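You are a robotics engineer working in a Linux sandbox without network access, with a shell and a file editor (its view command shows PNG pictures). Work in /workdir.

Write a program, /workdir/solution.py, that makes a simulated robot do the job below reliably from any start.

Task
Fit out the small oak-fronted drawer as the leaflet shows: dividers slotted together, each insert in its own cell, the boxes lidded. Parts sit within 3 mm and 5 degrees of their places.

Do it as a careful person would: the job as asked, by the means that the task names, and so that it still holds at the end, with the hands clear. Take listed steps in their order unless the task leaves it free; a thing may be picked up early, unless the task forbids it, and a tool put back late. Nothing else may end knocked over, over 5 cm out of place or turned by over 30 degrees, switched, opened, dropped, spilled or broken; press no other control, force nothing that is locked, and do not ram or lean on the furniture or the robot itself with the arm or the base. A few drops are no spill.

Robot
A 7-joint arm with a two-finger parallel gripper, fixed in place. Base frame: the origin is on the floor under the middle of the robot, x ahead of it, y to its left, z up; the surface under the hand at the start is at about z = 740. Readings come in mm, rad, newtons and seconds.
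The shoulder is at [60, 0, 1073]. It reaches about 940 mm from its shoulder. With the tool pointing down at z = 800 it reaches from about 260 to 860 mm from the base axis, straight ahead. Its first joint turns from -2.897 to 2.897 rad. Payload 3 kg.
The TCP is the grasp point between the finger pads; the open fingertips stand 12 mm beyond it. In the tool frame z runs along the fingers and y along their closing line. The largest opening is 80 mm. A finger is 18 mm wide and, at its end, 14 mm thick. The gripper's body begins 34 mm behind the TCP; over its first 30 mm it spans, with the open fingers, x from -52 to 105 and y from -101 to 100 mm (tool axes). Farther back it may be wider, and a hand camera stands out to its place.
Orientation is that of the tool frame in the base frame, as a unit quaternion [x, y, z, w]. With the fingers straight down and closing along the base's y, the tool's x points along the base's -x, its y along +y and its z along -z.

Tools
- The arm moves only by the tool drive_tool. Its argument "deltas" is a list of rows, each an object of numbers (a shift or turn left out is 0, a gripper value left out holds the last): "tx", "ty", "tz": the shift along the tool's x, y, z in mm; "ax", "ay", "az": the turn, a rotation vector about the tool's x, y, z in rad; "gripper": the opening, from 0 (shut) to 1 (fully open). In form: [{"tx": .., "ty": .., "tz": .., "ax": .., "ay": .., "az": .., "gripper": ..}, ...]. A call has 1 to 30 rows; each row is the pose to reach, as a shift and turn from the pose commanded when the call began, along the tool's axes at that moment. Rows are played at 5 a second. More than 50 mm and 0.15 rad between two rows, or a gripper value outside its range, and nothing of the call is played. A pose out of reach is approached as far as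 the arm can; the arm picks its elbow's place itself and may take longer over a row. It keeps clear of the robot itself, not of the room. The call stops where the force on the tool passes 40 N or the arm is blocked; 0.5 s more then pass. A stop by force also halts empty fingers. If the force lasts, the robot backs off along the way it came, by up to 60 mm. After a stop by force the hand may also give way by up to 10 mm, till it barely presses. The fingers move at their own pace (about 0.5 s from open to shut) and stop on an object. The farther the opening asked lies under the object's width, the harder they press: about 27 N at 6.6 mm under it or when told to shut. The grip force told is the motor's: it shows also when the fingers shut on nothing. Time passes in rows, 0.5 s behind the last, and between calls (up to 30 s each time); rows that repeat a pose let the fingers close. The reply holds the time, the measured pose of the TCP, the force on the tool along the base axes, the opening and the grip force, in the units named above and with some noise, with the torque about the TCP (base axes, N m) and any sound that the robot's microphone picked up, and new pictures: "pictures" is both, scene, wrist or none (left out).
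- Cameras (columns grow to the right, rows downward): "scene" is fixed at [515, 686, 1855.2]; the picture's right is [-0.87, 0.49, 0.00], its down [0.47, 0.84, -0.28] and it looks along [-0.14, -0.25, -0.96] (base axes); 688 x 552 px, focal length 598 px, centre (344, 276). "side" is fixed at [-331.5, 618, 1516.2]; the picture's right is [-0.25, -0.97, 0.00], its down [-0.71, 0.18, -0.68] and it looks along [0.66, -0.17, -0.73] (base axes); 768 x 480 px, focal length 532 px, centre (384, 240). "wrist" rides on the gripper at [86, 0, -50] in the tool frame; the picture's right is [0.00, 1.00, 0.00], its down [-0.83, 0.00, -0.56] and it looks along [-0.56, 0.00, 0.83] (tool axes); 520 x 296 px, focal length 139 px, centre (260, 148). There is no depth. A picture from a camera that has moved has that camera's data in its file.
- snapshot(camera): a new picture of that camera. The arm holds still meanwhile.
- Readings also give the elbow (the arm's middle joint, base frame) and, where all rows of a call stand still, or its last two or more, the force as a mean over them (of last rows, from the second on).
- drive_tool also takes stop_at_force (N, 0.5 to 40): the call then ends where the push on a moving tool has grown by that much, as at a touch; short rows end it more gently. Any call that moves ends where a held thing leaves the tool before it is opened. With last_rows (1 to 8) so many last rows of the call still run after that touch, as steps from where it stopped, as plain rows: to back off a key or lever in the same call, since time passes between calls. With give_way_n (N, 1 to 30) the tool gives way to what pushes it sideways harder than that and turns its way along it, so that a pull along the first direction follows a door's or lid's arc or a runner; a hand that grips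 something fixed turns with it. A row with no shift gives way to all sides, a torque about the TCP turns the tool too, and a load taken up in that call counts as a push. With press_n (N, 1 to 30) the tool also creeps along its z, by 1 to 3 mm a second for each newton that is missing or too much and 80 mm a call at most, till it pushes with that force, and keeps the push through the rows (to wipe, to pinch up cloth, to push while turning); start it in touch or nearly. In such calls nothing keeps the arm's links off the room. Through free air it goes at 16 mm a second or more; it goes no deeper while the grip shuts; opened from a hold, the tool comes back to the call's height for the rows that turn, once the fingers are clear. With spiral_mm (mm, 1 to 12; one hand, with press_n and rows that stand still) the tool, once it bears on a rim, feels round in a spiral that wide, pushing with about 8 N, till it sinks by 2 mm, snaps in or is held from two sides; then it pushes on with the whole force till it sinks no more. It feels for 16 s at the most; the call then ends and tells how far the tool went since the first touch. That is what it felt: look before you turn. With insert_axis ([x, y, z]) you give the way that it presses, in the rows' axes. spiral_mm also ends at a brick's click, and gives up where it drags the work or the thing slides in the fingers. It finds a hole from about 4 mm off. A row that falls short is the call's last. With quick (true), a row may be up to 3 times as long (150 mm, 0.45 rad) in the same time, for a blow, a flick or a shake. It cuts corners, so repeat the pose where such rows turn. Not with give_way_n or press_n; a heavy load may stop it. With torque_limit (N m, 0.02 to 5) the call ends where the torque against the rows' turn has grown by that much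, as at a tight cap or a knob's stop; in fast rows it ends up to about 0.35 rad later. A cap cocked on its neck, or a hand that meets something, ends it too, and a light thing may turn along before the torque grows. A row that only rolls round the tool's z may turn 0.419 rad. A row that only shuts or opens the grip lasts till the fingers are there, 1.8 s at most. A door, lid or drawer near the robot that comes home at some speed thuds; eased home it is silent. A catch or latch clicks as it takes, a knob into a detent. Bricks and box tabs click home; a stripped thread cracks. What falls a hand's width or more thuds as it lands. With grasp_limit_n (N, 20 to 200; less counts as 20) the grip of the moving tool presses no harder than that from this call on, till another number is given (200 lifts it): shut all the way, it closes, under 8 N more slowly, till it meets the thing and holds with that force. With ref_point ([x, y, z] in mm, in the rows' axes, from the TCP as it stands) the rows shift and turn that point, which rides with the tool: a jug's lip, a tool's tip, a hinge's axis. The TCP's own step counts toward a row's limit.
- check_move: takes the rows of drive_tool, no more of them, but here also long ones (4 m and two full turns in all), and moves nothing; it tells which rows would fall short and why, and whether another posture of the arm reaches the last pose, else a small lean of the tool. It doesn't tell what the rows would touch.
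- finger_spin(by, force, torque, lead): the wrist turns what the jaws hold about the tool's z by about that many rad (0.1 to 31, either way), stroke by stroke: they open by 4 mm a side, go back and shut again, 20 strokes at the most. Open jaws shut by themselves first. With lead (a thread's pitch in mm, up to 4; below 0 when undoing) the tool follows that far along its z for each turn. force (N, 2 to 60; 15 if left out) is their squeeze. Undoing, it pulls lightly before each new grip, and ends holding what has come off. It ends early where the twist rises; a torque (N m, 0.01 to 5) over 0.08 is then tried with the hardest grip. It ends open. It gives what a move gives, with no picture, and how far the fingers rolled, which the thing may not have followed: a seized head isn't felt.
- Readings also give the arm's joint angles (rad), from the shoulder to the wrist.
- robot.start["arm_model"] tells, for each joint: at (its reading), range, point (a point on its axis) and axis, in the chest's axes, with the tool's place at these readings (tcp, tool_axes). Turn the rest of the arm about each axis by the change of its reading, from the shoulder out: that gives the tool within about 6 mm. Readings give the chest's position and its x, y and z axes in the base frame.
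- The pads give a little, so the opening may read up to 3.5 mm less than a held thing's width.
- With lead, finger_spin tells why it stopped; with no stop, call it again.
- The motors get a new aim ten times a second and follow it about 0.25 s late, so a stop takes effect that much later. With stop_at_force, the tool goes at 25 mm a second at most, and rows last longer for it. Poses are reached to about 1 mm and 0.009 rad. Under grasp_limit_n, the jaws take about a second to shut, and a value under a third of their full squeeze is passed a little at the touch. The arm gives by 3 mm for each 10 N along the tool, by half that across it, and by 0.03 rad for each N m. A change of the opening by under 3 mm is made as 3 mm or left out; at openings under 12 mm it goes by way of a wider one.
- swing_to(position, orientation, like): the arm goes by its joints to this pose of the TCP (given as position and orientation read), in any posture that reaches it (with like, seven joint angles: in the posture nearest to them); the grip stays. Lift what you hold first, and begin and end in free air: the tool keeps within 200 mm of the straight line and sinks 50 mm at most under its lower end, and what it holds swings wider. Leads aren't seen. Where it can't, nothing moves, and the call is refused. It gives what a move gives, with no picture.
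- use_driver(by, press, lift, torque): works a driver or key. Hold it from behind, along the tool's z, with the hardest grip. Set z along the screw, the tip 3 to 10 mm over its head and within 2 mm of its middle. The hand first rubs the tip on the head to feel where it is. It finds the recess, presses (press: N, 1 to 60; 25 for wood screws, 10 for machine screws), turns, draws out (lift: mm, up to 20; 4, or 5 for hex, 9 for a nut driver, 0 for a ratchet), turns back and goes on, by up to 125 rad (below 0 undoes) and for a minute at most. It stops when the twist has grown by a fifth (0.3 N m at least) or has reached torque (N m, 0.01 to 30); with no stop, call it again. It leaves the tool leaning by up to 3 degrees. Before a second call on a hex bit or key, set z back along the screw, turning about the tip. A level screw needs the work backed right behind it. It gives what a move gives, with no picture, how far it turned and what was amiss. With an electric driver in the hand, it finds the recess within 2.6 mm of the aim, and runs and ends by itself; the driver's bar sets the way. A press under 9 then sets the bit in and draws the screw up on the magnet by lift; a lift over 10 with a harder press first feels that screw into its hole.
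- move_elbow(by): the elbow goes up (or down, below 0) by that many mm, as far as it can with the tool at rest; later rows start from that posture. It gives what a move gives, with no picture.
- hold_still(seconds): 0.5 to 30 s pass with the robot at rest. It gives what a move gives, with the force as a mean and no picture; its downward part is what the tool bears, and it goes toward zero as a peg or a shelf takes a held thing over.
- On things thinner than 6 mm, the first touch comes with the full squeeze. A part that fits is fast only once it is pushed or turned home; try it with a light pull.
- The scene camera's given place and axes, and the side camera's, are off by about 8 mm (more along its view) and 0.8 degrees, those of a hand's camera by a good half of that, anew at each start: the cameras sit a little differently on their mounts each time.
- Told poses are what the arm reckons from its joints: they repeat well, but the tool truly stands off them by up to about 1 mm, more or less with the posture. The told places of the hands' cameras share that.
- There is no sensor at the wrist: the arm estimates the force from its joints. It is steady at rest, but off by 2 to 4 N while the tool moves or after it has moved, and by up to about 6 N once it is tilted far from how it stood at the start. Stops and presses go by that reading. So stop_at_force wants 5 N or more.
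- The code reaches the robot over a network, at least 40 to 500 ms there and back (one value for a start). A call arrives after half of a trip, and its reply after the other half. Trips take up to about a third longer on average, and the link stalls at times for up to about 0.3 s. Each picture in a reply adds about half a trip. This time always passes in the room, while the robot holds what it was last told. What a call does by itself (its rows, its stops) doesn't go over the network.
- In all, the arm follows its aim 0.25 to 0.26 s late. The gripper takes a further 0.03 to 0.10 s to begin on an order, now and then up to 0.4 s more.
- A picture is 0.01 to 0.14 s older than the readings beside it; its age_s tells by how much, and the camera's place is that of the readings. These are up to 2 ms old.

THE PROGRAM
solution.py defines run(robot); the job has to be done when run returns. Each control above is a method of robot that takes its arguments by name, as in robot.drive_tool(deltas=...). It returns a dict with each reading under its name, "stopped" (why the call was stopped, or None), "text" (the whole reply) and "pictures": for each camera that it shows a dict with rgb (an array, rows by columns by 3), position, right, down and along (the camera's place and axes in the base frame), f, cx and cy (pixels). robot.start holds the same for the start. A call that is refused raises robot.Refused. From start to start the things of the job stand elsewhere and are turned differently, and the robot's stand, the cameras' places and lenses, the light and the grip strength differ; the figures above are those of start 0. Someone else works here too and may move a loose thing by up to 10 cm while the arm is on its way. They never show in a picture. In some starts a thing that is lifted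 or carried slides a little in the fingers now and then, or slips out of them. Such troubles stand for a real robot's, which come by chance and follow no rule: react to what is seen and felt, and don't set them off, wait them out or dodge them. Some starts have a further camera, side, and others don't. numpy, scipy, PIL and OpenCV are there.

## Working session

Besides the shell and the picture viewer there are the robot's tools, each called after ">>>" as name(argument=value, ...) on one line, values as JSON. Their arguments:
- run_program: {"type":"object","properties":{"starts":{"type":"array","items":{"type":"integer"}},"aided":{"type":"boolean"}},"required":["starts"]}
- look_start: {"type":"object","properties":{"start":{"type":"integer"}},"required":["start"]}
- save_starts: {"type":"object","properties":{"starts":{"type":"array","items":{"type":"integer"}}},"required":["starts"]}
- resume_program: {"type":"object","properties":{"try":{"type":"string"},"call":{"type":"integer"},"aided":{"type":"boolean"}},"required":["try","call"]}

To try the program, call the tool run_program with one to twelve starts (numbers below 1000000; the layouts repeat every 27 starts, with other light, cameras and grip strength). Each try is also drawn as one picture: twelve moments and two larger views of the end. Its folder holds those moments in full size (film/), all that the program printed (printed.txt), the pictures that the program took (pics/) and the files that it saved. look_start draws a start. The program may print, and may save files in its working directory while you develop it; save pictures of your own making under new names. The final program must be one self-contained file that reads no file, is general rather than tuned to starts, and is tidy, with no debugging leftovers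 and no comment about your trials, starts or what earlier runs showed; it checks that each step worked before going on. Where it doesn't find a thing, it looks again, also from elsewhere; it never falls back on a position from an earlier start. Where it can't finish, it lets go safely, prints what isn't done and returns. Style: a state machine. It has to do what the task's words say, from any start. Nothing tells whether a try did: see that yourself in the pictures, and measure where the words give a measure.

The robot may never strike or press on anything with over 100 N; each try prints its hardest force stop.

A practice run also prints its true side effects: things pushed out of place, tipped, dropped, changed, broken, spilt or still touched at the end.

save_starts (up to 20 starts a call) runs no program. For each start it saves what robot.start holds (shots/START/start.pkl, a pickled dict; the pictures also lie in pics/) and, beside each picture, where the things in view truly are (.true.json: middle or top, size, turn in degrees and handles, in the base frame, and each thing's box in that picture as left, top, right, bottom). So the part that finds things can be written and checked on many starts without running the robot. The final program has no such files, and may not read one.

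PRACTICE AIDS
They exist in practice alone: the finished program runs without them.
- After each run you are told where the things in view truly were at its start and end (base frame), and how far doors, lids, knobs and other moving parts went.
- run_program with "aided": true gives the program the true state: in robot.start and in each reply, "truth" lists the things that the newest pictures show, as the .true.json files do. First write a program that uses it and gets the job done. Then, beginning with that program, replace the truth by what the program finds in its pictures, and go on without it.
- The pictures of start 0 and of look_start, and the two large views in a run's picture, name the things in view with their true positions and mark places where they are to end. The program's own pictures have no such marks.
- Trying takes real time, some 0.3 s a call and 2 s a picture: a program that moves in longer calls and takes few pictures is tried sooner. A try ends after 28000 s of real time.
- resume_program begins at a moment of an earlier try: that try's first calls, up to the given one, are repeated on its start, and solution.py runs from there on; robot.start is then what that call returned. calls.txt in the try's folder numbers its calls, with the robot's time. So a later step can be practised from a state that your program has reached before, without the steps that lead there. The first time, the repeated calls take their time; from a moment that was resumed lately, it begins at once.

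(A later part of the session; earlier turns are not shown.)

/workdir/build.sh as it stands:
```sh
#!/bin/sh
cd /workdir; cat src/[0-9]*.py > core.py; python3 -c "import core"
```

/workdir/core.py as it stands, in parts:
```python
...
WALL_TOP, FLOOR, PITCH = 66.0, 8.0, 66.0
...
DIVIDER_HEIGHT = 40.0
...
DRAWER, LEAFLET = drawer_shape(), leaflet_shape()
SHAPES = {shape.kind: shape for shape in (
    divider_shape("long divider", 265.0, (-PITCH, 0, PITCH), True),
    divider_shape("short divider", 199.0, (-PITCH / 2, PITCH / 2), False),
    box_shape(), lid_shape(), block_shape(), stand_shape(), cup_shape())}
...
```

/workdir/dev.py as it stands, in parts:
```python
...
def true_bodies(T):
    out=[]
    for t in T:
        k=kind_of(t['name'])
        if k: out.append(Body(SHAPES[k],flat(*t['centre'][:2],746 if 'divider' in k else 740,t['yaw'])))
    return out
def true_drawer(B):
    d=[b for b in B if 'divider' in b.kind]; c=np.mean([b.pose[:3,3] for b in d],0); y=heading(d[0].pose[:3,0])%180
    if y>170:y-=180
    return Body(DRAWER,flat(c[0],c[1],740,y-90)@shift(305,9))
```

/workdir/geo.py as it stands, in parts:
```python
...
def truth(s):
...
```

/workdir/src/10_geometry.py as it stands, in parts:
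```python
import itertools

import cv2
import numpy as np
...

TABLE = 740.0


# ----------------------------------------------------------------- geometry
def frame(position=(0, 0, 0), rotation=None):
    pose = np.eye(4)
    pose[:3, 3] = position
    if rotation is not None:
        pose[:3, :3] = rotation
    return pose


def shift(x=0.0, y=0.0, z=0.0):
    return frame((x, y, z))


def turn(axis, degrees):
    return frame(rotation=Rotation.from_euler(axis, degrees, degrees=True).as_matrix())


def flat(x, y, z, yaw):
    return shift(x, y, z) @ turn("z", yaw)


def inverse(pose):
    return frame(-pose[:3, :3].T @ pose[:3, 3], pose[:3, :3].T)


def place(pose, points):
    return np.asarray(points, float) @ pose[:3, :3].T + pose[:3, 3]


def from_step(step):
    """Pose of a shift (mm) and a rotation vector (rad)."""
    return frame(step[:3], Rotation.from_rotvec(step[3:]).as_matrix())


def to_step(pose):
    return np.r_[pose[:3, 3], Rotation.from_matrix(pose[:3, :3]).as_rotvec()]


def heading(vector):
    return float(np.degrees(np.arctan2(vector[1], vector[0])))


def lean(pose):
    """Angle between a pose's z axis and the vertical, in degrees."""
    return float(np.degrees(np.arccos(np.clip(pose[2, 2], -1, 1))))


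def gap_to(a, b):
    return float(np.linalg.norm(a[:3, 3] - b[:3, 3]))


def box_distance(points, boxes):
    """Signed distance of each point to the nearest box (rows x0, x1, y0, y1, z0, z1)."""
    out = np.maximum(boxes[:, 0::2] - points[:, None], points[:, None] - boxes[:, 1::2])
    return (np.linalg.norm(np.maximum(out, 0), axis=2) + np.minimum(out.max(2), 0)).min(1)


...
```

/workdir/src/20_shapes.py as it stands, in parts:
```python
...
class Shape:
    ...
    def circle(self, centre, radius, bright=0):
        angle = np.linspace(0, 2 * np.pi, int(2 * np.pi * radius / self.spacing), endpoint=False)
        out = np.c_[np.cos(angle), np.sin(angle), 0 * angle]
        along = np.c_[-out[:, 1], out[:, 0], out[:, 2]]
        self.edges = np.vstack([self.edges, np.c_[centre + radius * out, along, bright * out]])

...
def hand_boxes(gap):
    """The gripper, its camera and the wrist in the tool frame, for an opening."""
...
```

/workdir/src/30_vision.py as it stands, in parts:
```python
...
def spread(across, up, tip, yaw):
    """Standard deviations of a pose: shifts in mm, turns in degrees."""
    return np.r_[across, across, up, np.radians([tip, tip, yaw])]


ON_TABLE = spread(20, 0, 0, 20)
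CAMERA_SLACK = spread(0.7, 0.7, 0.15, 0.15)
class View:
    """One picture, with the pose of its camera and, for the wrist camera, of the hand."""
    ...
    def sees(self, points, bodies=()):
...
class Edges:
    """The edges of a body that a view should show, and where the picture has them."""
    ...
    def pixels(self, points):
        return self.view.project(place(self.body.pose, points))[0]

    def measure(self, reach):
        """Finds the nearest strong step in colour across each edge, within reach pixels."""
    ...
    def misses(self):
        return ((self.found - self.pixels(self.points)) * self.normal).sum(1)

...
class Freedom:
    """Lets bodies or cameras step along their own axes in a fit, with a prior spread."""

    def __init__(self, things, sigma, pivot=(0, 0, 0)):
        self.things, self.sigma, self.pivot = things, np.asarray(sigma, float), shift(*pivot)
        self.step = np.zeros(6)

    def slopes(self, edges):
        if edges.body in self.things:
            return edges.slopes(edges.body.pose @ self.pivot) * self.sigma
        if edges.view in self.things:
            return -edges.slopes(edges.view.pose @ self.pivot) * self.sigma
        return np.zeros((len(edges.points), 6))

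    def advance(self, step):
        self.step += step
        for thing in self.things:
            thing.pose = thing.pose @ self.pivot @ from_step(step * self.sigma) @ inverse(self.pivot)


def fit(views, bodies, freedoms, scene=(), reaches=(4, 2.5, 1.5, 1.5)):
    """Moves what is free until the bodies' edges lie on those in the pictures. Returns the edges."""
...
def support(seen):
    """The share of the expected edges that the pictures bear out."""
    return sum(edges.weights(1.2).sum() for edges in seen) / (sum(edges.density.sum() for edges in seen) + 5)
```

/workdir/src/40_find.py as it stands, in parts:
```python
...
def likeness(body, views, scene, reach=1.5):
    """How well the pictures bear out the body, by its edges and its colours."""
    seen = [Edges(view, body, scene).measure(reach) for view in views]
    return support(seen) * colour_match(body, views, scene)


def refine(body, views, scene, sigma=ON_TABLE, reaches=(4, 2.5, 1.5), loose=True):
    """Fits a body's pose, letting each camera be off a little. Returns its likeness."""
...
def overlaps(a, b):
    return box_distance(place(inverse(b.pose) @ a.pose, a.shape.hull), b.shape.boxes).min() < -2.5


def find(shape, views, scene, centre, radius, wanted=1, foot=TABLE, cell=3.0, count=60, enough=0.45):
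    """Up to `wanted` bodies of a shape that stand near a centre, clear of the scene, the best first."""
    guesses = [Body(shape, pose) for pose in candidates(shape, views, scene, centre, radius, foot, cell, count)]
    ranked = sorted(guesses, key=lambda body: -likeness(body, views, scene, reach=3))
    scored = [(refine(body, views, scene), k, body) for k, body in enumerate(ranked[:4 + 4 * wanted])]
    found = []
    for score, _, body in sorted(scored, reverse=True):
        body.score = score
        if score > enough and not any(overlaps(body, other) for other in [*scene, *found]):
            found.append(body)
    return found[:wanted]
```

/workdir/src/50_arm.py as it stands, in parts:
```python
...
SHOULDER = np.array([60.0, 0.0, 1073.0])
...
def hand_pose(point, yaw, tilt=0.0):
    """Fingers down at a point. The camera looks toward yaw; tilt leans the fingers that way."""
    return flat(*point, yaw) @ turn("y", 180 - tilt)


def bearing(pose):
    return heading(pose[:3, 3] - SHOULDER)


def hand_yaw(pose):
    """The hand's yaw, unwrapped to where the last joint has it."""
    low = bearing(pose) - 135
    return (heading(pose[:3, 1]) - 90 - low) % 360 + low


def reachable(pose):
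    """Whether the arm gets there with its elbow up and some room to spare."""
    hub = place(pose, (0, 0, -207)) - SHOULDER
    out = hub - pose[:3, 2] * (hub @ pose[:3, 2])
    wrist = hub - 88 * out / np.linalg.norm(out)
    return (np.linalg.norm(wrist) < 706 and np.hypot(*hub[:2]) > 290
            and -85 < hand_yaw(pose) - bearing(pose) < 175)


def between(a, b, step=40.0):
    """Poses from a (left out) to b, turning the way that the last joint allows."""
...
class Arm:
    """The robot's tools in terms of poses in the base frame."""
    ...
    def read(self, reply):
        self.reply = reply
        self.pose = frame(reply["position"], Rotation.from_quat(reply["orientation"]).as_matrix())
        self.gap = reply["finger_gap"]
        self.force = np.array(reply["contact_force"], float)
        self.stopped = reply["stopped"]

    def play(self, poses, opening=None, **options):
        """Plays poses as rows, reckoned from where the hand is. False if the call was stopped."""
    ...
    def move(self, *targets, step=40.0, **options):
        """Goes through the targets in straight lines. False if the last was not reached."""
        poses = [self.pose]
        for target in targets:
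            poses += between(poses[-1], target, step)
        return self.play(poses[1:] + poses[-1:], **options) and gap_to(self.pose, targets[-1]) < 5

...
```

```bash
cd /workdir; python3 - <<'EOF'
s=open('src/40_find.py').read()
s=s.replace('''    return box_distance(place(inverse(b.pose) @ a.pose, a.shape.hull), b.shape.boxes).min() < -2.5
''','''    """Whether two bodies would take up the same room."""
    for one, other in ((a, b), (b, a)):
        points = np.vstack([one.shape.hull[::3], one.shape.boxes.reshape(-1, 3, 2).mean(2)])
        if box_distance(place(inverse(other.pose) @ one.pose, points), other.shape.boxes).min() < -2:
            return True
    return False
''')
s=s.replace('''    ranked = sorted(guesses, key=lambda body: -likeness(body, views, scene, reach=3))
''','''    twins = [other for other in scene if other.shape.level == shape.level]
    guesses = [body for body in guesses if not any(overlaps(body, other) for other in twins)]
    ranked = sorted(guesses, key=lambda body: -likeness(body, views, scene, reach=3))
''')
open('src/40_find.py','w').write(s)
s=open('src/30_vision.py').read()
s=s.replace('''    def __init__(self, things, sigma, pivot=(0, 0, 0)):
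        self.things, self.sigma, self.pivot = things, np.asarray(sigma, float), shift(*pivot)
''','''    def __init__(self, things, sigma, pivot=None):
        self.things, self.sigma = things, np.asarray(sigma, float)
        self.pivot = np.eye(4) if pivot is None else pivot
''').replace("step along their own axes in a fit","step in a fit, along their own axes or a pivot's")
open('src/30_vision.py','w').write(s)
EOF
cat > src/60_plan.py <<'EOF'
# ----------------------------------------------------------------- planning

CARRY_HEIGHT = TABLE + 112  # of the lowest point: above the oak front and the cups


class Slot:
    """Where a part belongs, in the drawer's frame."""

    def __init__(self, kind, x, y, yaw=0, foot=FLOOR):
        self.kind, self.pose, self.part, self.tries = kind, flat(x, y, foot, yaw), None, 0

    def __str__(self):
        return f"{self.kind} at ({self.pose[0, 3]:.0f}, {self.pose[1, 3]:.0f})"


def leaflet_steps():
    """The leaflet's steps, in their order."""
    def cell(column, row):
        return (column - 1.5) * PITCH, (row - 1) * PITCH

    boxes = [cell(2, 0), cell(3, 1), cell(1, 1)]
    return ([Slot("long divider", 0, y) for y in (-PITCH / 2, PITCH / 2)]
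            + [Slot("short divider", x, 0, 90) for x in (PITCH, 0, -PITCH)]
            + [Slot("box", *xy) for xy in boxes]
            + [Slot("lid", *xy, foot=FLOOR + 50) for xy in boxes]
            + [Slot("stand", *cell(0, 0)), Slot("block", *cell(1, 2)), Slot("block", *cell(2, 2))]
            + [Slot("cup", *cell(0, 2)), Slot("cup", *cell(3, 2))])


class Grip(NamedTuple):
    height: float  # of the grasp point over the part's foot
    width: float
    yaw_step: float
    offset: float = 0.0  # toward the camera, which then sees a divider's end
    drop: float = 3.0  # the most that the part may be let go above its seat


GRIPS = {"long divider": Grip(37, 6, 180, 14, 16), "short divider": Grip(37, 6, 180, 14, 16),
         "box": Grip(54, 58, 90), "lid": Grip(26, 16, 15), "block": Grip(60, 14, 15),
         "stand": Grip(60, 15, 15), "cup": Grip(75, 58, 15)}


class Plan(NamedTuple):
    grasp: np.ndarray  # the hand in the part's frame
    opening: float
    twist: float  # of the part against its goal, by its symmetry
    drop: float
    cost: float


def corners(boxes):
    return np.array([point for box in boxes for point in itertools.product(*box.reshape(3, 2))])


def clearance(hand, gap, points, limit=30.0):
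    """How far the hand stays from the table and from points of other things, up to a limit."""
    boxes = hand_boxes(gap)
    local = place(inverse(hand), points)
    local = local[(np.abs(local - (30, 0, -139)) < np.add((85, 104, 151), limit)).all(1)]
    room = box_distance(local, boxes).min() if len(local) else limit
    return min(room, limit, place(hand, corners(boxes))[:, 2].min() - TABLE + 4)


def hull_of(bodies):
    return np.vstack([place(body.pose, body.shape.hull) for body in bodies])


def approach_room(hand, gap, points):
    """The clearance along a vertical way down to a pose."""
    return min(clearance(shift(z=z) @ hand, gap, points, 14.0) for z in (0, 15, 35, 65))


def within_reach(hand):
    return reachable(hand) and reachable(shift(z=100) @ hand)


def grasps(part):
    """Ways to hold a part, as (cost, hand in the part's frame), the cheapest first."""
    grip = GRIPS[part.kind]
    options = []
    for yaw, tilt in itertools.product(np.arange(0, 360, grip.yaw_step), (0, -10, 10, -20, 20, -30, 30, -40)):
        dip = 12 * np.cos(np.radians(tilt)) + 9 * np.sin(np.radians(abs(tilt))) - 12
        grasp = turn("z", yaw) @ hand_pose((-grip.offset, 0, grip.height + dip), 0, tilt)
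        hand = part.pose @ grasp
        if within_reach(hand):
            options.append((abs(tilt) / 8 + abs(hand_yaw(hand) - bearing(hand) - 40) / 100, grasp))
    return sorted(options, key=lambda option: option[0])


def plan_move(part, goal, others):
    """The best way to take a part and set it at a goal, clear of the others. None if there is none."""
    grip, period = GRIPS[part.kind], part.shape.period or 30
    around, with_part = hull_of(others), hull_of([part, *others])
    best = None
    for cost, grasp in grasps(part):
        if best and cost >= best.cost:
            break
        room, opening = max((min(approach_room(part.pose @ grasp, grip.width + 2 * side, around),
                                 approach_room(part.pose @ grasp, grip.width + 2 * side, with_part) + 6,
                                 side + 3), grip.width + 2 * side) for side in (11, 6))
        if room < 3:
            continue
        cost += (14 - room) / 2.5
        for twist in np.arange(0, 360, period):
            hand = goal @ turn("z", twist) @ grasp
            if not within_reach(hand):
                continue
            total = cost + abs(hand_yaw(hand) - bearing(hand) - 40) / 100
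            for drop in np.arange(0, grip.drop + 0.1, 1.5):
                if best and total + drop / 3 >= best.cost:
                    break
                if approach_room(shift(z=drop) @ hand, grip.width + 8, around) >= 1.5:
                    best = Plan(grasp, opening, twist, drop, total + drop / 3)
    return best


def look_poses(point, distance, yaws, tilts=(-25, -12, 0, 12)):
    """Hand poses in reach from which the wrist camera looks at a point."""
    for tilt, yaw in itertools.product(tilts, yaws):
        hand = hand_pose(point, heading(point - SHOULDER) + yaw, tilt) @ shift(-86, 0, 50)
        hand = hand @ shift(0.56 * distance, 0, -0.83 * distance)
        if reachable(hand):
            yield hand


EOF
cat > src/70_job.py <<'EOF'
# ---------------------------------------------------------------------- job

# Where to look for loose parts, in the drawer's frame: x, y and the hand's yaw against its bearing.
SURVEY = [(0, 60, 0), (-300, 0, 0), (270, -70, 0), (300, 200, 0), (480, 20, 0)]
SEARCH = [(0, -150, 0), (60, 170, 80), (350, 330, -50), (450, -80, 80), (-250, 100, 70), (280, 60, 100)]
TRIES = 7


class Stuck(Exception):
    """The job cannot go on."""


class Job:
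    """A state machine: each state is a method that returns the next state."""

    def __init__(self, robot):
        self.arm = Arm(robot)
        self.slots = leaflet_steps()
        self.fixed, self.loose = [], []  # the drawer and the leaflet; parts not yet in place
        self.slot = self.part = self.plan = self.goal = None
        self.held = None  # the part's pose in the camera's frame while it is in the fingers
        self.misses = 0

    def run(self):
        state = self.find_drawer
        while state:
            dbg("STATE", state.__name__, self.arm.reply["t"])  #DEV
            try:
                state = state()
            except (Stuck, self.arm.robot.Refused) as trouble:
                print("Cannot go on:", trouble)
                state = self.finish if state != self.finish else None
        left = [str(slot) for slot in self.slots if not slot.part]
        print("Not done: " + "; ".join(left) if left else "The drawer is fitted out.")

    # ---- what is known

    @property
    def drawer(self):
        return self.fixed[0]

    @property
    def placed(self):
        return [slot.part for slot in self.slots if slot.part]

    @property
    def scene(self):
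        return self.fixed + self.placed + self.loose

    def others(self, part):
        return [body for body in self.scene if body is not part]

    def missing(self, kind):
        return sum(slot.kind == kind for slot in self.slots) - sum(body.kind == kind for body in self.scene)

    # ---- moving and looking

    def travel(self, target, **options):
        """Goes up, across and down to a pose, around the leaflet. False if it did not get there."""
        arm = self.arm
        load = corners(hand_boxes(80))
        if self.held is not None:
            load = np.vstack([load, place(arm.camera @ self.held, corners(self.part.shape.boxes))])

        def raised(pose):
            return shift(z=max(CARRY_HEIGHT - place(pose, load)[:, 2].min(), 0)) @ pose

        start, end = raised(arm.pose), raised(target)
        routes = [[start, end]]
        for radius in (600, 500, 400):
            drawn_in = [frame(SHOULDER * (1, 1, 0), pose[:3, :3]) for pose in (start, end)]
            for via, pose in zip(drawn_in, (start, end)):
                out = (pose[:3, 3] - SHOULDER) * (1, 1, 0)
                via[:3, 3] += out * min(radius / np.linalg.norm(out), 1) + (0, 0, pose[2, 3])
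            routes.append([start, *drawn_in, end])
        board = hull_of(self.fixed[1:]) if self.fixed[1:] else np.zeros((0, 3))

        def room(route):
            poses = [pose for a, b in zip(route, route[1:]) for pose in between(a, b)]
            if not all(reachable(pose, spare=0) for pose in poses[:-1]):
                return -100.0
            rooms = [clearance(pose, 80, board, 20.0) for pose in poses]
            if self.held is not None:
                rooms += [box_distance(place(inverse(pose @ arm.camera @ self.held), board),
                                       self.part.shape.boxes).min() for pose in poses]
            return min(rooms)

        route = next((route for route in routes if room(route) >= 20), None) or max(routes, key=room)
        dbg("route", len(route), room(route))  #DEV
        return arm.move(*route, target, **options)

    def look_at(self, point, distance, yaws=(0,), **kinds):
        """A wrist view of a point of the base frame, from a clear pose. None if there is no such pose."""
        points = hull_of(self.scene) if self.fixed else np.zeros((0, 3))
        for hand in look_poses(np.asarray(point, float), distance, yaws, **kinds):
            if clearance(hand, 80, points) >= 25 and self.travel(hand, opening=80, pictures="wrist"):
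                return self.arm.view()
        return None

    def sight(self, free=()):
        """A wrist view whose pose is corrected on the drawer; the parts in `free` are fitted with it."""
        view = self.arm.view()
        scene = self.scene
        if self.held is not None:
            self.part.pose = view.pose @ self.held
        freedoms = [Freedom([view], spread(1.2, 1.2, 0.25, 0.25))] + [Freedom([body], sigma) for body, sigma in free]
        seen = fit([view], [self.drawer] + [body for body, _ in free], freedoms, scene)
        if self.held is not None:
            self.part.pose = view.pose @ self.held
        dbg("sight", support(seen), freedoms[0].step * freedoms[0].sigma * MRAD)  #DEV
        show("sight", view, seen)  #DEV
        return view

    def holding(self):
        return abs(self.arm.gap - GRIPS[self.part.kind].width + 1) < 3.2

    def look_in_hand(self):
        """Measures how the part sits in the fingers. False if it is not seen there."""
        view, part = self.arm.view(), self.part
        round_grip = GRIPS[part.kind].yaw_step < 90
        pivot = inverse(self.arm.camera @ self.held)

        def attempt(start, sigma, reaches):
            part.pose = view.pose @ self.held @ pivot @ start @ inverse(pivot)
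            seen = fit([view], [part], [Freedom([part], sigma, pivot)], reaches=reaches)
            return support(seen), inverse(view.pose) @ part.pose, seen

        steady = np.r_[0.5, 0.5, 0.5, 0.002, 0.003, 0.03 if round_grip else 0.005]
        best = attempt(np.eye(4), steady, (3, 2, 1.5, 1.5))
        slid = attempt(np.eye(4), np.r_[4, 0.5, 4, 0.002, 0.08, 0.1 if round_grip else 0.005], (6, 4, 2.5, 1.5, 1.5))
        dbg("in hand", best[0], to_step(inverse(pivot) @ inverse(self.held) @ best[1] @ pivot) * MRAD,  #DEV
            slid[0], to_step(inverse(pivot) @ inverse(self.held) @ slid[1] @ pivot) * MRAD)  #DEV
        if slid[0] > best[0] + 0.06:
            best = slid
        self.held = best[1]
        part.pose = view.pose @ self.held
        show("hand", view, best[2])  #DEV
        return best[0] > 0.3

    def seat_of(self, slot):
        """Where a slot's part is to stand: on its box, or midway between its cell's sides as they are."""
        seat = self.drawer.pose @ slot.pose
        if slot.kind == "lid":
            box = min((body for body in self.placed if body.kind == "box"), key=lambda b: gap_to(b.pose, seat))
            yaw = (heading(box.pose[:3, 0]) - heading(seat[:3, 0]) + 45) % 90 - 45
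            return flat(*box.pose[:2, 3], seat[2, 3], heading(seat[:3, 0]) + yaw)
        for side in self.slots:
            if side.part and "divider" in side.kind and "divider" not in slot.kind:
                across = place(inverse(side.pose), slot.pose[:3, 3])[1]
                if abs(across) < PITCH:
                    there = place(inverse(side.part.pose), seat[:3, 3] + (0, 0, DIVIDER_HEIGHT))[1]
                    seat = shift(*side.part.pose[:3, 1] * (1, 1, 0) * (np.copysign(across, there) - there) / 2) @ seat
        return seat

    def settle(self, target):
        """Repeats a pose until the held part's lower corners are truly over where that pose has them."""
        arm = self.arm
        points = corners(self.part.shape.boxes)
        points = place(arm.camera @ self.held, points[points[:, 2] < 0.1])
        for k in range(12):
            error = np.abs((place(arm.pose, points) - place(target, points)) @ self.drawer.pose[:3, :2]).max()
            if error < 0.35 + 0.04 * k or not arm.play([target] * 2):
                break
        dbg("settle", k, error)  #DEV

    def lower(self, depth, force=6.0):
        """Goes straight down until something bears the hand. Returns how much of the depth is left."""
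        arm = self.arm
        floor = arm.pose[2, 3] - depth
        for _ in range(4):
            before = arm.pose[2, 3]
            steps = np.linspace(0, floor - before, 2 + int(abs(floor - before) / 5))[1:]
            if arm.play([shift(z=z) @ arm.pose for z in (*steps, steps[-1])], stop_at_force=force):
                break
            dbg("lower", arm.pose[2, 3] - floor, arm.force, arm.stopped[:60])  #DEV
            if before - arm.pose[2, 3] < 1.5 or arm.pose[2, 3] - floor < 3:
                break
        return arm.pose[2, 3] - floor

    # ---- states

    def find_drawer(self):
        """Finds the drawer in any picture, then makes sure of it from above."""
        arm = self.arm
        for away in (None, 0, 60, -60, 110):
            if away is not None:
                point = place(turn("z", away), (450, 0, TABLE + 320))
                self.travel(hand_pose(point, away), pictures="both")
            found = [body for camera in list(arm.reply["pictures"])
                     for body in find(DRAWER, [arm.view(camera)], [], (300, 0), 900, cell=6, count=6, enough=0.3)]
            if not found:
                continue
            centre = max(found, key=lambda body: body.score).pose[:3, 3]
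            view = self.look_at(centre, 400)
            self.fixed = find(DRAWER, [view], [], centre, 120, cell=4, count=6, enough=0.5) if view else []
            if self.fixed:
                behind = place(self.drawer.pose, (0, 200, 0))
                self.fixed += find(LEAFLET, [view], self.fixed, behind, 220, cell=5)
                dbg("drawer", [(b.kind, b.score, to_step(b.pose)) for b in self.fixed])  #DEV
                return self.calibrate
        raise Stuck("the drawer was not found")

    def calibrate(self):
        """Finds how the wrist camera sits on its mount, from views of the drawer from all round."""
        arm, centre = self.arm, place(self.drawer.pose, (0, 0, 35))
        views = [self.look_at(centre, 190, [yaw], tilts=(-12, 0, 12)) for yaw in (-70, 10, 90, 165)]
        views = [view for view in views if view]
        if len(views) < 3:
            raise Stuck("the drawer cannot be seen from enough sides")
        for reaches, slack in (((8, 6, 4, 3), []), ((4, 2.5, 1.5, 1.5), views)):
            mount = Freedom(views, spread(4, 4, 0.6, 0.6))
            seen = fit(views, [self.drawer], [mount, Freedom([self.drawer], ON_TABLE)]
                       + [Freedom([view], CAMERA_SLACK) for view in slack], reaches=reaches)
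            arm.mount = arm.mount @ from_step(mount.step * mount.sigma)
        dbg("mount", to_step(arm.mount) * MRAD, support(seen), to_step(self.drawer.pose) * MRAD)  #DEV
        if support(seen) < 0.5:
            raise Stuck("the drawer does not look as expected")
        return self.survey

    def survey(self):
        """Finds the leaflet and all parts that are not in place, looking from more places while any is missing."""
        self.loose, views = [], []
        for spots in (SURVEY, SEARCH[:3], SEARCH[3:]):
            for x, y, yaw in spots:
                view = self.look_at(place(self.drawer.pose, (x, y, 0)), 330, (yaw, yaw + 40, yaw - 40))
                views += [view] if view else []
            behind = place(self.drawer.pose, (0, 200, 0))
            self.fixed[1:] = find(LEAFLET, views, self.fixed[:1], behind, 220, cell=5) or self.fixed[1:]
            for kind, shape in SHAPES.items():
                if self.missing(kind) and "divider" in kind:
                    rack = place(self.drawer.pose, (-330, 0, 0))
                    self.loose += find(shape, views, self.scene, rack, 180, self.missing(kind), TABLE + 6, 2.5)
                elif self.missing(kind):
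                    middle = place(self.drawer.pose, (150, 100, 0))
                    self.loose += find(shape, views, self.scene, middle, 520, self.missing(kind), enough=0.4)
            dbg("survey", len(views), [(b.kind, round(b.score, 2), b.pose[:2, 3].round()) for b in self.loose])  #DEV
            if self.fixed[1:] and not any(self.missing(kind) for kind in SHAPES):
                break
        return self.choose

    def choose(self):
        """Takes up the leaflet's next step, with the part that is easiest to get."""
        self.slot = next((slot for slot in self.slots if not slot.part), None)
        if not self.slot:
            return self.inspect
        self.slot.tries += 1
        if self.slot.tries > TRIES:
            raise Stuck(f"the {self.slot} would not go in")
        parts = [body for body in self.loose if body.kind == self.slot.kind]
        if not parts:
            return self.survey
        self.goal = self.seat_of(self.slot)
        plans = [(plan_move(part, self.goal, self.others(part)), part) for part in parts]
        plans = [pair for pair in plans if pair[0]]
        if not plans:
            raise Stuck(f"no clear way to the {self.slot}")
        self.plan, self.part = min(plans, key=lambda pair: pair[0].cost + gap_to(pair[1].pose, self.goal) / 500)
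        dbg("plan", self.slot, self.part.pose[:3, 3], self.plan[1:], "tilt", 180 - lean(self.plan.grasp))  #DEV
        return self.approach

    def approach(self):
        """Goes above the part and looks at it and its neighbours again, as they may have been moved."""
        arm, part = self.arm, self.part
        if not self.travel(shift(z=75) @ part.pose @ self.plan.grasp, opening=80, pictures="wrist"):
            return self.survey
        view, scene, moved = arm.view(), self.scene, False
        for body in sorted(self.loose, key=lambda body: gap_to(body.pose, part.pose)):
            before = body.pose
            in_sight = view.sees(place(before, body.shape.edges[:, :3]), scene).mean()
            if body is not part and (gap_to(before, part.pose) > 220 or in_sight < 0.3):
                continue
            score = refine(body, [view], scene, spread(3, 0, 0, 3), (6, 4, 2.5, 1.5), loose=False)
            dbg("approach", body.kind, round(score, 2), round(in_sight, 2), to_step(inverse(before) @ body.pose))  #DEV
            if score < (0.4 if body is part else 0.25):
                show("moved", view, [Edges(view, body, scene).measure(2)])  #DEV
                found = find(body.shape, [view], self.others(body), before[:3, 3], 130, foot=before[2, 3])
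                if not found:
                    return self.survey
                body.pose = found[0].pose
            moved |= gap_to(before, body.pose) > 6
        return self.choose if moved else self.grasp

    def grasp(self):
        """Lowers the open fingers round the part, makes sure that it is there, and takes it."""
        arm, part = self.arm, self.part
        hand = part.pose @ self.plan.grasp
        arm.move(shift(z=40) @ hand, opening=self.plan.opening)
        arm.move(shift(z=25) @ hand)
        if self.lower(25 + (arm.pose[2, 3] - hand[2, 3] - 25), force=8) > 3:
            return self.back_off
        for _ in range(3):
            view = arm.view()
            score = refine(part, [view], self.scene, spread(2, 0.7, 0, 2), (6, 4, 2.5, 1.5), loose=False)
            show("grasp", view, [Edges(view, part, self.scene).measure(1.5)])  #DEV
            error = to_step(inverse(view.pose @ view.hand_in_camera) @ part.pose @ self.plan.grasp)
            dbg("grasp", score, error * MRAD)  #DEV
            if score < 0.3:
                return self.back_off
            if np.abs(error[:3]).max() < 1.5:
                break
            arm.move(arm.pose @ shift(*error[:3]))
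        in_hand = view.hand_in_camera
        self.held = in_hand @ shift(y=-error[1]) @ inverse(in_hand) @ inverse(view.pose) @ part.pose
        if GRIPS[part.kind].yaw_step >= 90:
            self.held = in_hand @ from_step(error * (1, 0, 1, 0, 1, 0)) @ inverse(self.plan.grasp)
        arm.grip(0)
        dbg("gap", arm.gap, arm.force, arm.reply["grip_force"])  #DEV
        if not self.holding():
            return self.back_off
        self.misses = 0
        return self.carry

    def back_off(self):
        """Lets go, rises, and looks at everything anew."""
        self.held = None
        self.arm.grip(min(max(self.arm.gap + 12, self.plan.opening), 80))
        self.arm.move(shift(z=80) @ self.arm.pose, step=20)
        return self.survey

    def hover_pose(self, height):
        """The hand's pose that has the held part over its seat, at a height over the drawer's walls."""
        seat = self.seat_of(self.slot) @ turn("z", self.plan.twist)
        over = shift(z=TABLE + WALL_TOP + height - seat[2, 3]) @ seat
        if not self.part.shape.period:
            over = over @ turn("z", heading((inverse(over) @ self.part.pose)[:3, 0]) if self.aligned else 0)
        return over @ inverse(self.part.pose) @ self.arm.pose

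    def carry(self):
        """Lifts the part and brings it over its place."""
        arm = self.arm
        self.part.pose = arm.pose @ arm.camera @ self.held
        self.aligned = False
        target = self.hover_pose(32)
        if not (arm.move(shift(z=24) @ arm.pose, step=8) and self.travel(target, step=30, pictures="wrist")):
            dbg("carry stopped", arm.stopped, arm.gap)  #DEV
            return self.carry if self.holding() and self.slip_count() else self.back_off
        return self.align

    def slip_count(self):
        self.misses += 1
        return self.misses < 4

    def align(self):
        """Measures the part in the hand and the drawer in the same picture, and lines them up."""
        arm = self.arm
        self.aligned = True
        free = [(body, np.r_[0.4, 0.4, 0.1, 0.008, 0, 0.003]) for body in self.placed if "divider" in body.kind]
        if self.slot.kind == "lid":
            free += [(body, spread(0.6, 0, 0, 1)) for body in self.placed if body.kind == "box"]
        for _ in range(4):
            if not self.holding() or not self.look_in_hand():
                return self.back_off
            self.sight(free)
            target = self.hover_pose(5)
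            far = gap_to(target, arm.pose) > 3
            dbg("align", to_step(inverse(arm.pose) @ target) * MRAD)  #DEV
            if not far:
                break
            arm.move(shift(z=max(arm.pose[2, 3] - target[2, 3], 0)) @ target, target, step=15, pictures="wrist")
        offsets = [(0, 0), (0, 0), (0, 0.8), (0, -0.8), (0.8, 0), (-0.8, 0)]
        self.settle(shift(*self.part.pose[:3, :2] @ offsets[self.misses]) @ target)
        return self.insert

    def insert(self):
        """Lowers the part to its seat by touch. If it catches on the way, it is lifted and lined up again."""
        arm, top = self.arm, self.arm.pose
        depth = WALL_TOP + 5 - self.slot.pose[2, 3] - self.plan.drop
        press = 0 if self.plan.drop else 2
        left = self.lower(depth + press) - press
        dbg("insert", left, arm.force, arm.gap)  #DEV
        if left < 2.5:
            return self.release
        if not self.holding():
            return self.back_off
        self.misses += 1
        arm.move(top, step=10, pictures="wrist")
        if self.misses > 5:
            raise Stuck(f"the {self.slot} catches on its way in")
        return self.align

    def release(self):
        """Lets go, rises, and checks in a picture that the part sits in its place."""
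        arm, part, slot = self.arm, self.part, self.slot
        seat = self.seat_of(slot)
        part.pose = seat @ turn("z", self.plan.twist)
        arm.grip(GRIPS[part.kind].width + 8)
        self.held = None
        arm.move(shift(z=30) @ arm.pose, step=10)
        arm.move(shift(z=45) @ arm.pose, opening=80, pictures="wrist")
        view = self.sight([(part, spread(1.5, 2, 2, 2))])
        error = to_step(inverse(seat @ turn("z", self.plan.twist)) @ part.pose)
        score = likeness(part, [view], self.scene)
        dbg("release", score, error * MRAD)  #DEV
        if np.linalg.norm(error[:3]) < 2.8 and lean(part.pose) < 3:
            part.pose = flat(*part.pose[:2, 3], seat[2, 3], heading(part.pose[:3, 0]))
            self.loose.remove(part)
            slot.part = part
            print(f"Placed the {slot}.")
            return self.choose
        raise Stuck(f"the {slot} is not seated")

    def inspect(self):
        return self.finish

    def finish(self):
        """Leaves the hand clear of everything."""
        self.arm.move(shift(z=max(TABLE + 230 - self.arm.pose[2, 3], 0)) @ self.arm.pose)
        return None


def run(robot):
    Job(robot).run()
EOF
python3 - <<'EOF'
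s=open('/workdir/src/50_arm.py').read()
s=s.replace('''def reachable(pose):
    """Whether the arm gets there with its elbow up and some room to spare."""''','''def reachable(pose, spare=8.0):
    """Whether the arm gets there with its elbow up, with so many mm and degrees to spare."""''')
s=s.replace('''(np.linalg.norm(wrist) < 706 and np.hypot(*hub[:2]) > 290
            and -85 < hand_yaw(pose) - bearing(pose) < 175)''','''(np.linalg.norm(wrist) < 715 - spare and np.hypot(*hub[:2]) > 260 + spare
            and -95 + spare < hand_yaw(pose) - bearing(pose) < 195 - spare)''')
open('/workdir/src/50_arm.py','w').write(s)
s=open('/workdir/src/10_geometry.py').read()
s=s.replace("import itertools\n","import itertools\nfrom typing import NamedTuple\n")
s=s.replace("TABLE = 740.0\n","TABLE = 740.0\nfrom devlog import dbg, show, MRAD  #DEV\n")
open('/workdir/src/10_geometry.py','w').write(s)
EOF
cat > devlog.py <<'EOF'
import numpy as np, cv2, os
np.set_printoptions(precision=2,suppress=True,linewidth=200,legacy='1.25')
MRAD=np.array([1,1,1,1e3,1e3,1e3]); N=[0]; ON=[False]
def dbg(*a):
    if ON[0]:
        with open('dbg.txt','a') as f: print(*[round(float(x),2) if isinstance(x,(float,np.floating)) else x for x in a],file=f)
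def show(tag,v,seen,k=2):
    if not ON[0]: return
    im=cv2.resize(v.rgb[...,::-1].copy(),None,fx=k,fy=k,interpolation=cv2.INTER_CUBIC)
    for e in seen:
        if e.view is not v or not len(e.points): continue
        for a,m,c in zip(e.pixels(e.points),e.misses(),e.contrast):
            cv2.circle(im,tuple(np.clip((a+.5)*k-.5,-9,9999).round().astype(int).tolist()),1,(255,128,0) if c<.04 else (0,255,0) if abs(m)<.6 else (0,0,255),-1)
    N[0]+=1; cv2.imwrite(f'ov{N[0]:03d}_{tag}.jpg',im[::-1,::-1]); dbg('  pic',N[0])
EOF
cat > devrun.py <<'EOF'
import pickle, time, traceback, devlog, core
class Rec:
    def __init__(s,r): s.r=r; s.start=r.start; s.Refused=r.Refused; s.log=[('start',{},dict(r.start))]
    def __getattr__(s,n):
        def f(**k):
            out=getattr(s.r,n)(**k); s.log.append((n,k,dict(out)))
            if out.get('stopped') and 'as much as was asked' not in out['stopped'] or 'out of reach' in out.get('text','') or 'sound' in out.get('text',''): devlog.dbg('!! call',len(s.log)-1,out['stopped'],[l for l in out['text'].split('\n') if 'reach' in l or 'sound' in l],out['position'],out['finger_gap'])
            return out
        return f
def run(robot,cls=None):
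    devlog.ON[0]=True; r=Rec(robot); t=time.process_time(); core.REC=r
    old=devlog.dbg
    try: job=(cls or core.Job)(r); job.run()
    except Exception: print(traceback.format_exc()[-900:])
    finally:
        pickle.dump(r.log,open('log.pkl','wb')); print('cpu',round(time.process_time()-t),'calls',len(r.log))
EOF
sed -i 's|dbg("STATE", state.__name__, self.arm.reply\["t"\])|dbg("STATE", state.__name__, self.arm.reply["t"], "call", len(getattr(self.arm.robot, "log", [0])) - 1)|' src/70_job.py
./build.sh
cat > t9.py <<'EOF'
from dev import *
import geo,time
for s in range(27):
    S=geo.load(s); B=true_bodies(geo.truth(s)); D=true_drawer(B)
    vs=[]
    for c in ('scene','side'):
        v=View(S['pictures'][c]); fit([v],B+[D],[Freedom([v],spread(10,10,1,1))],reaches=(10,8,6,4,3,2,1.5)); vs.append(v)
    Lf=find(LEAFLET,vs,[D],place(D.pose,(0,200,0)),220,cell=5,enough=0)
    pickle.dump((D.pose,Lf[0].pose),open(f'shots/{s}/fixed.pkl','wb'))
    t0=time.time(); slots=leaflet_steps(); loose=list(B); placed=[]; out=[]
    for sl in slots:
        goal=D.pose@sl.pose; pl=[(plan_move(p,goal,[D]+Lf+placed+[b for b in loose if b is not p]),p) for p in loose if p.kind==sl.kind]
        ok=[x for x in pl if x[0]]
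        if ok: plan,p=min(ok,key=lambda x:x[0].cost+gap_to(x[1].pose,goal)/500); out.append(f"{sl.kind[:2]}{plan.cost:.0f}"+(f"t{180-lean(plan.grasp):.0f}" if lean(plan.grasp)<179 else '')+(f"d{plan.drop:.0f}" if plan.drop else ''))
        else: p=pl[0][1]; out.append(f"{sl.kind[:2]}NONE{place(inverse(D.pose),p.pose[:3,3])[:2].round()}r{np.hypot(*(p.pose[:2,3]-SHOULDER[:2])):.0f}")
        loose.remove(p); p.pose=goal; placed.append(p)
    print(s,round(Lf[0].score,2),' '.join(out),round(time.time()-t0),flush=True)
EOF
python3 t9.py
```

```text
0 0.84 loNONE[-347.   -9.]r742 lo3 sh2 sh4 sh2 bo1 bo1 boNONE[304. 300.]r882 li2 li3 li3 st1 bl0 bl0 cu0 cu0 6
1 0.89 loNONE[-347.   -9.]r670 lo3 sh2 sh4 sh2 bo1 bo1 bo1 li3 li3 li2 st0 bl0 bl0 cu0 cu0 6
2 0.72 loNONE[-347.   -9.]r601 lo3 sh2d3 sh4 sh2 bo1 bo1 bo2 li3 li2 li3 st0 bl0 bl0 cu0 cu0 6
3 0.9 loNONE[-347.   -9.]r680 lo3 sh2d3 sh4 sh2 bo1 bo6t10 boNONE[228. 264.]r851 li2 li2 li3 st0 bl0 bl0 cu0 cu0 5
4 0.92 loNONE[-348.   -9.]r672 lo3 sh2 sh4 sh2 bo0 bo1 bo1 li2 li2 li2 st1 bl0 bl1 cu0 cu1t10 5
5 0.88 loNONE[-347.   -9.]r740 lo3 sh2 sh4 sh2 bo1 bo1 bo2t10 li3 li5t10 li4t10 st0 bl0 bl0 cu0 cu0 11
6 0.64 loNONE[-347.   -9.]r740 lo3 sh2 sh4 sh2 bo1 bo1 bo2t10 li2 li2 li3 st0 bl0 bl1 cu0 cu0 5
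7 0.88 loNONE[-347.   -9.]r750 lo3 sh2 sh4 sh2 bo1 bo1 bo1 li2 li2 li4t10 st1 bl0 bl3t20 cu0 cu4t30 7
8 0.92 loNONE[-347.   -9.]r628 lo3 sh2d3 sh4d3 sh2 bo0 bo1 bo4 li3 li2 li4t10 st1 bl0 bl0 cu0 cuNONE[384. 210.]r894 8
9 0.82 loNONE[-347.   -9.]r740 lo3 sh2 sh4 sh2 bo1 bo1 bo1 li3 li3 li4t10 st1 bl0 bl5t30 cu0 cu0 9
10 0.33 loNONE[-347.   -9.]r594 lo3 sh2d3 sh4d3 sh2d3 bo0 bo1 boNONE[441. 118.]r859 li3 li3 li3 st1 bl0 bl1 cu0 cuNONE[259. 276.]r900 7
11 0.86 loNONE[-347.   -9.]r601 lo3 sh2d3 sh4 sh2 bo1 bo1 bo1 li3 li2 li3 st1 bl0 bl0 cu0 cu0 5
12 0.9 loNONE[-347.   -9.]r742 lo3 sh2 sh4 sh2 bo1 bo1 bo1 li3 li3 li4t10 st4t20d2 bl0 bl0 cu0 cu1t10 6
13 0.9 loNONE[-347.   -9.]r652 lo3 sh2d3 sh4d3 sh2 bo0 bo1 bo1 li2 li3 li2 st4t20 bl0 bl0 cu0 cuNONE[443. 215.]r902 5
14 0.9 loNONE[-347.   -9.]r740 lo3 sh2 sh4 sh2 bo1 bo1 bo2t10 li2 li3 li2 st1 bl0 bl0 cu0 cu0 4
15 0.87 loNONE[-347.   -9.]r673 lo3 sh2d3 sh4d3 sh2 bo1 bo1 bo1 li2 li2 li4t10 st2t10 bl0 bl1 cu7t40 cuNONE[281. 213.]r896 5
16 0.89 loNONE[-347.   -9.]r628 lo3 sh2d3 sh4d3 sh2 bo0 bo1 boNONE[236. 249.]r866 li2 li3 li3 st1 bl0 bl0 cu3t20 cu6t40 7
17 0.92 loNONE[-347.  -10.]r740 lo3 sh2 sh4 sh2 bo1 bo0 bo1 li3 li3 li5t10 st0 bl0 bl0 cu0 cu0 10
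18 0.92 loNONE[-347.   -9.]r672 lo3 sh2 sh4 sh2 bo1 bo1 bo1 li3 li3 li4 st0 bl0 bl0 cu0 cu0 6
19 0.59 loNONE[-347.   -9.]r742 lo3 sh2 sh4 sh2 bo1 bo1 bo4t20 li3 li2 li2 st1 bl0 bl0 cu0 cu4t30 5
20 0.9 loNONE[-347.   -9.]r680 lo3 sh2d3 sh4 sh2 bo1 bo1 bo1 li2 li3 li2 st1 bl1 bl0 cu0 cu7t30 5
21 0.87 loNONE[-347.   -9.]r628 lo3 sh2d3 sh4d3 sh2 bo0 bo1 bo1 li3 li3 li3t10 st1 bl1 bl6t40 cu0 cu3t20 9
22 0.92 loNONE[-347.   -9.]r742 lo3 sh2 sh4 sh2 bo1 bo1 bo1 li3 li2 li3 st1 bl0 bl0 cu0 cu1t10 5
23 0.87 loNONE[-347.   -9.]r742 lo3 sh2 sh4 sh2 bo1 bo1 boNONE[367. 276.]r872 li3 li3 li5t20 st0 bl0 bl0 cu0 cu0 10
24 0.89 loNONE[-347.   -9.]r742 lo3 sh2 sh4 sh2 bo1 bo1 boNONE[292. 246.]r826 li2 li3 li3 st0 bl0 bl0 cu0 cu0 5
25 0.84 loNONE[-347.   -9.]r750 lo3 sh2 sh4 sh2 bo1 bo1 bo4t20 li2 li3 li5t20 st0 bl0 bl0 cu0 cu3t20 10
26 0.89 loNONE[-347.   -9.]r652 lo3 sh2d3 sh4d3 sh2 bo1 bo1 bo6t30 li3 li3 li3 st1 bl0 bl0 cu0 cu6t40 5
```

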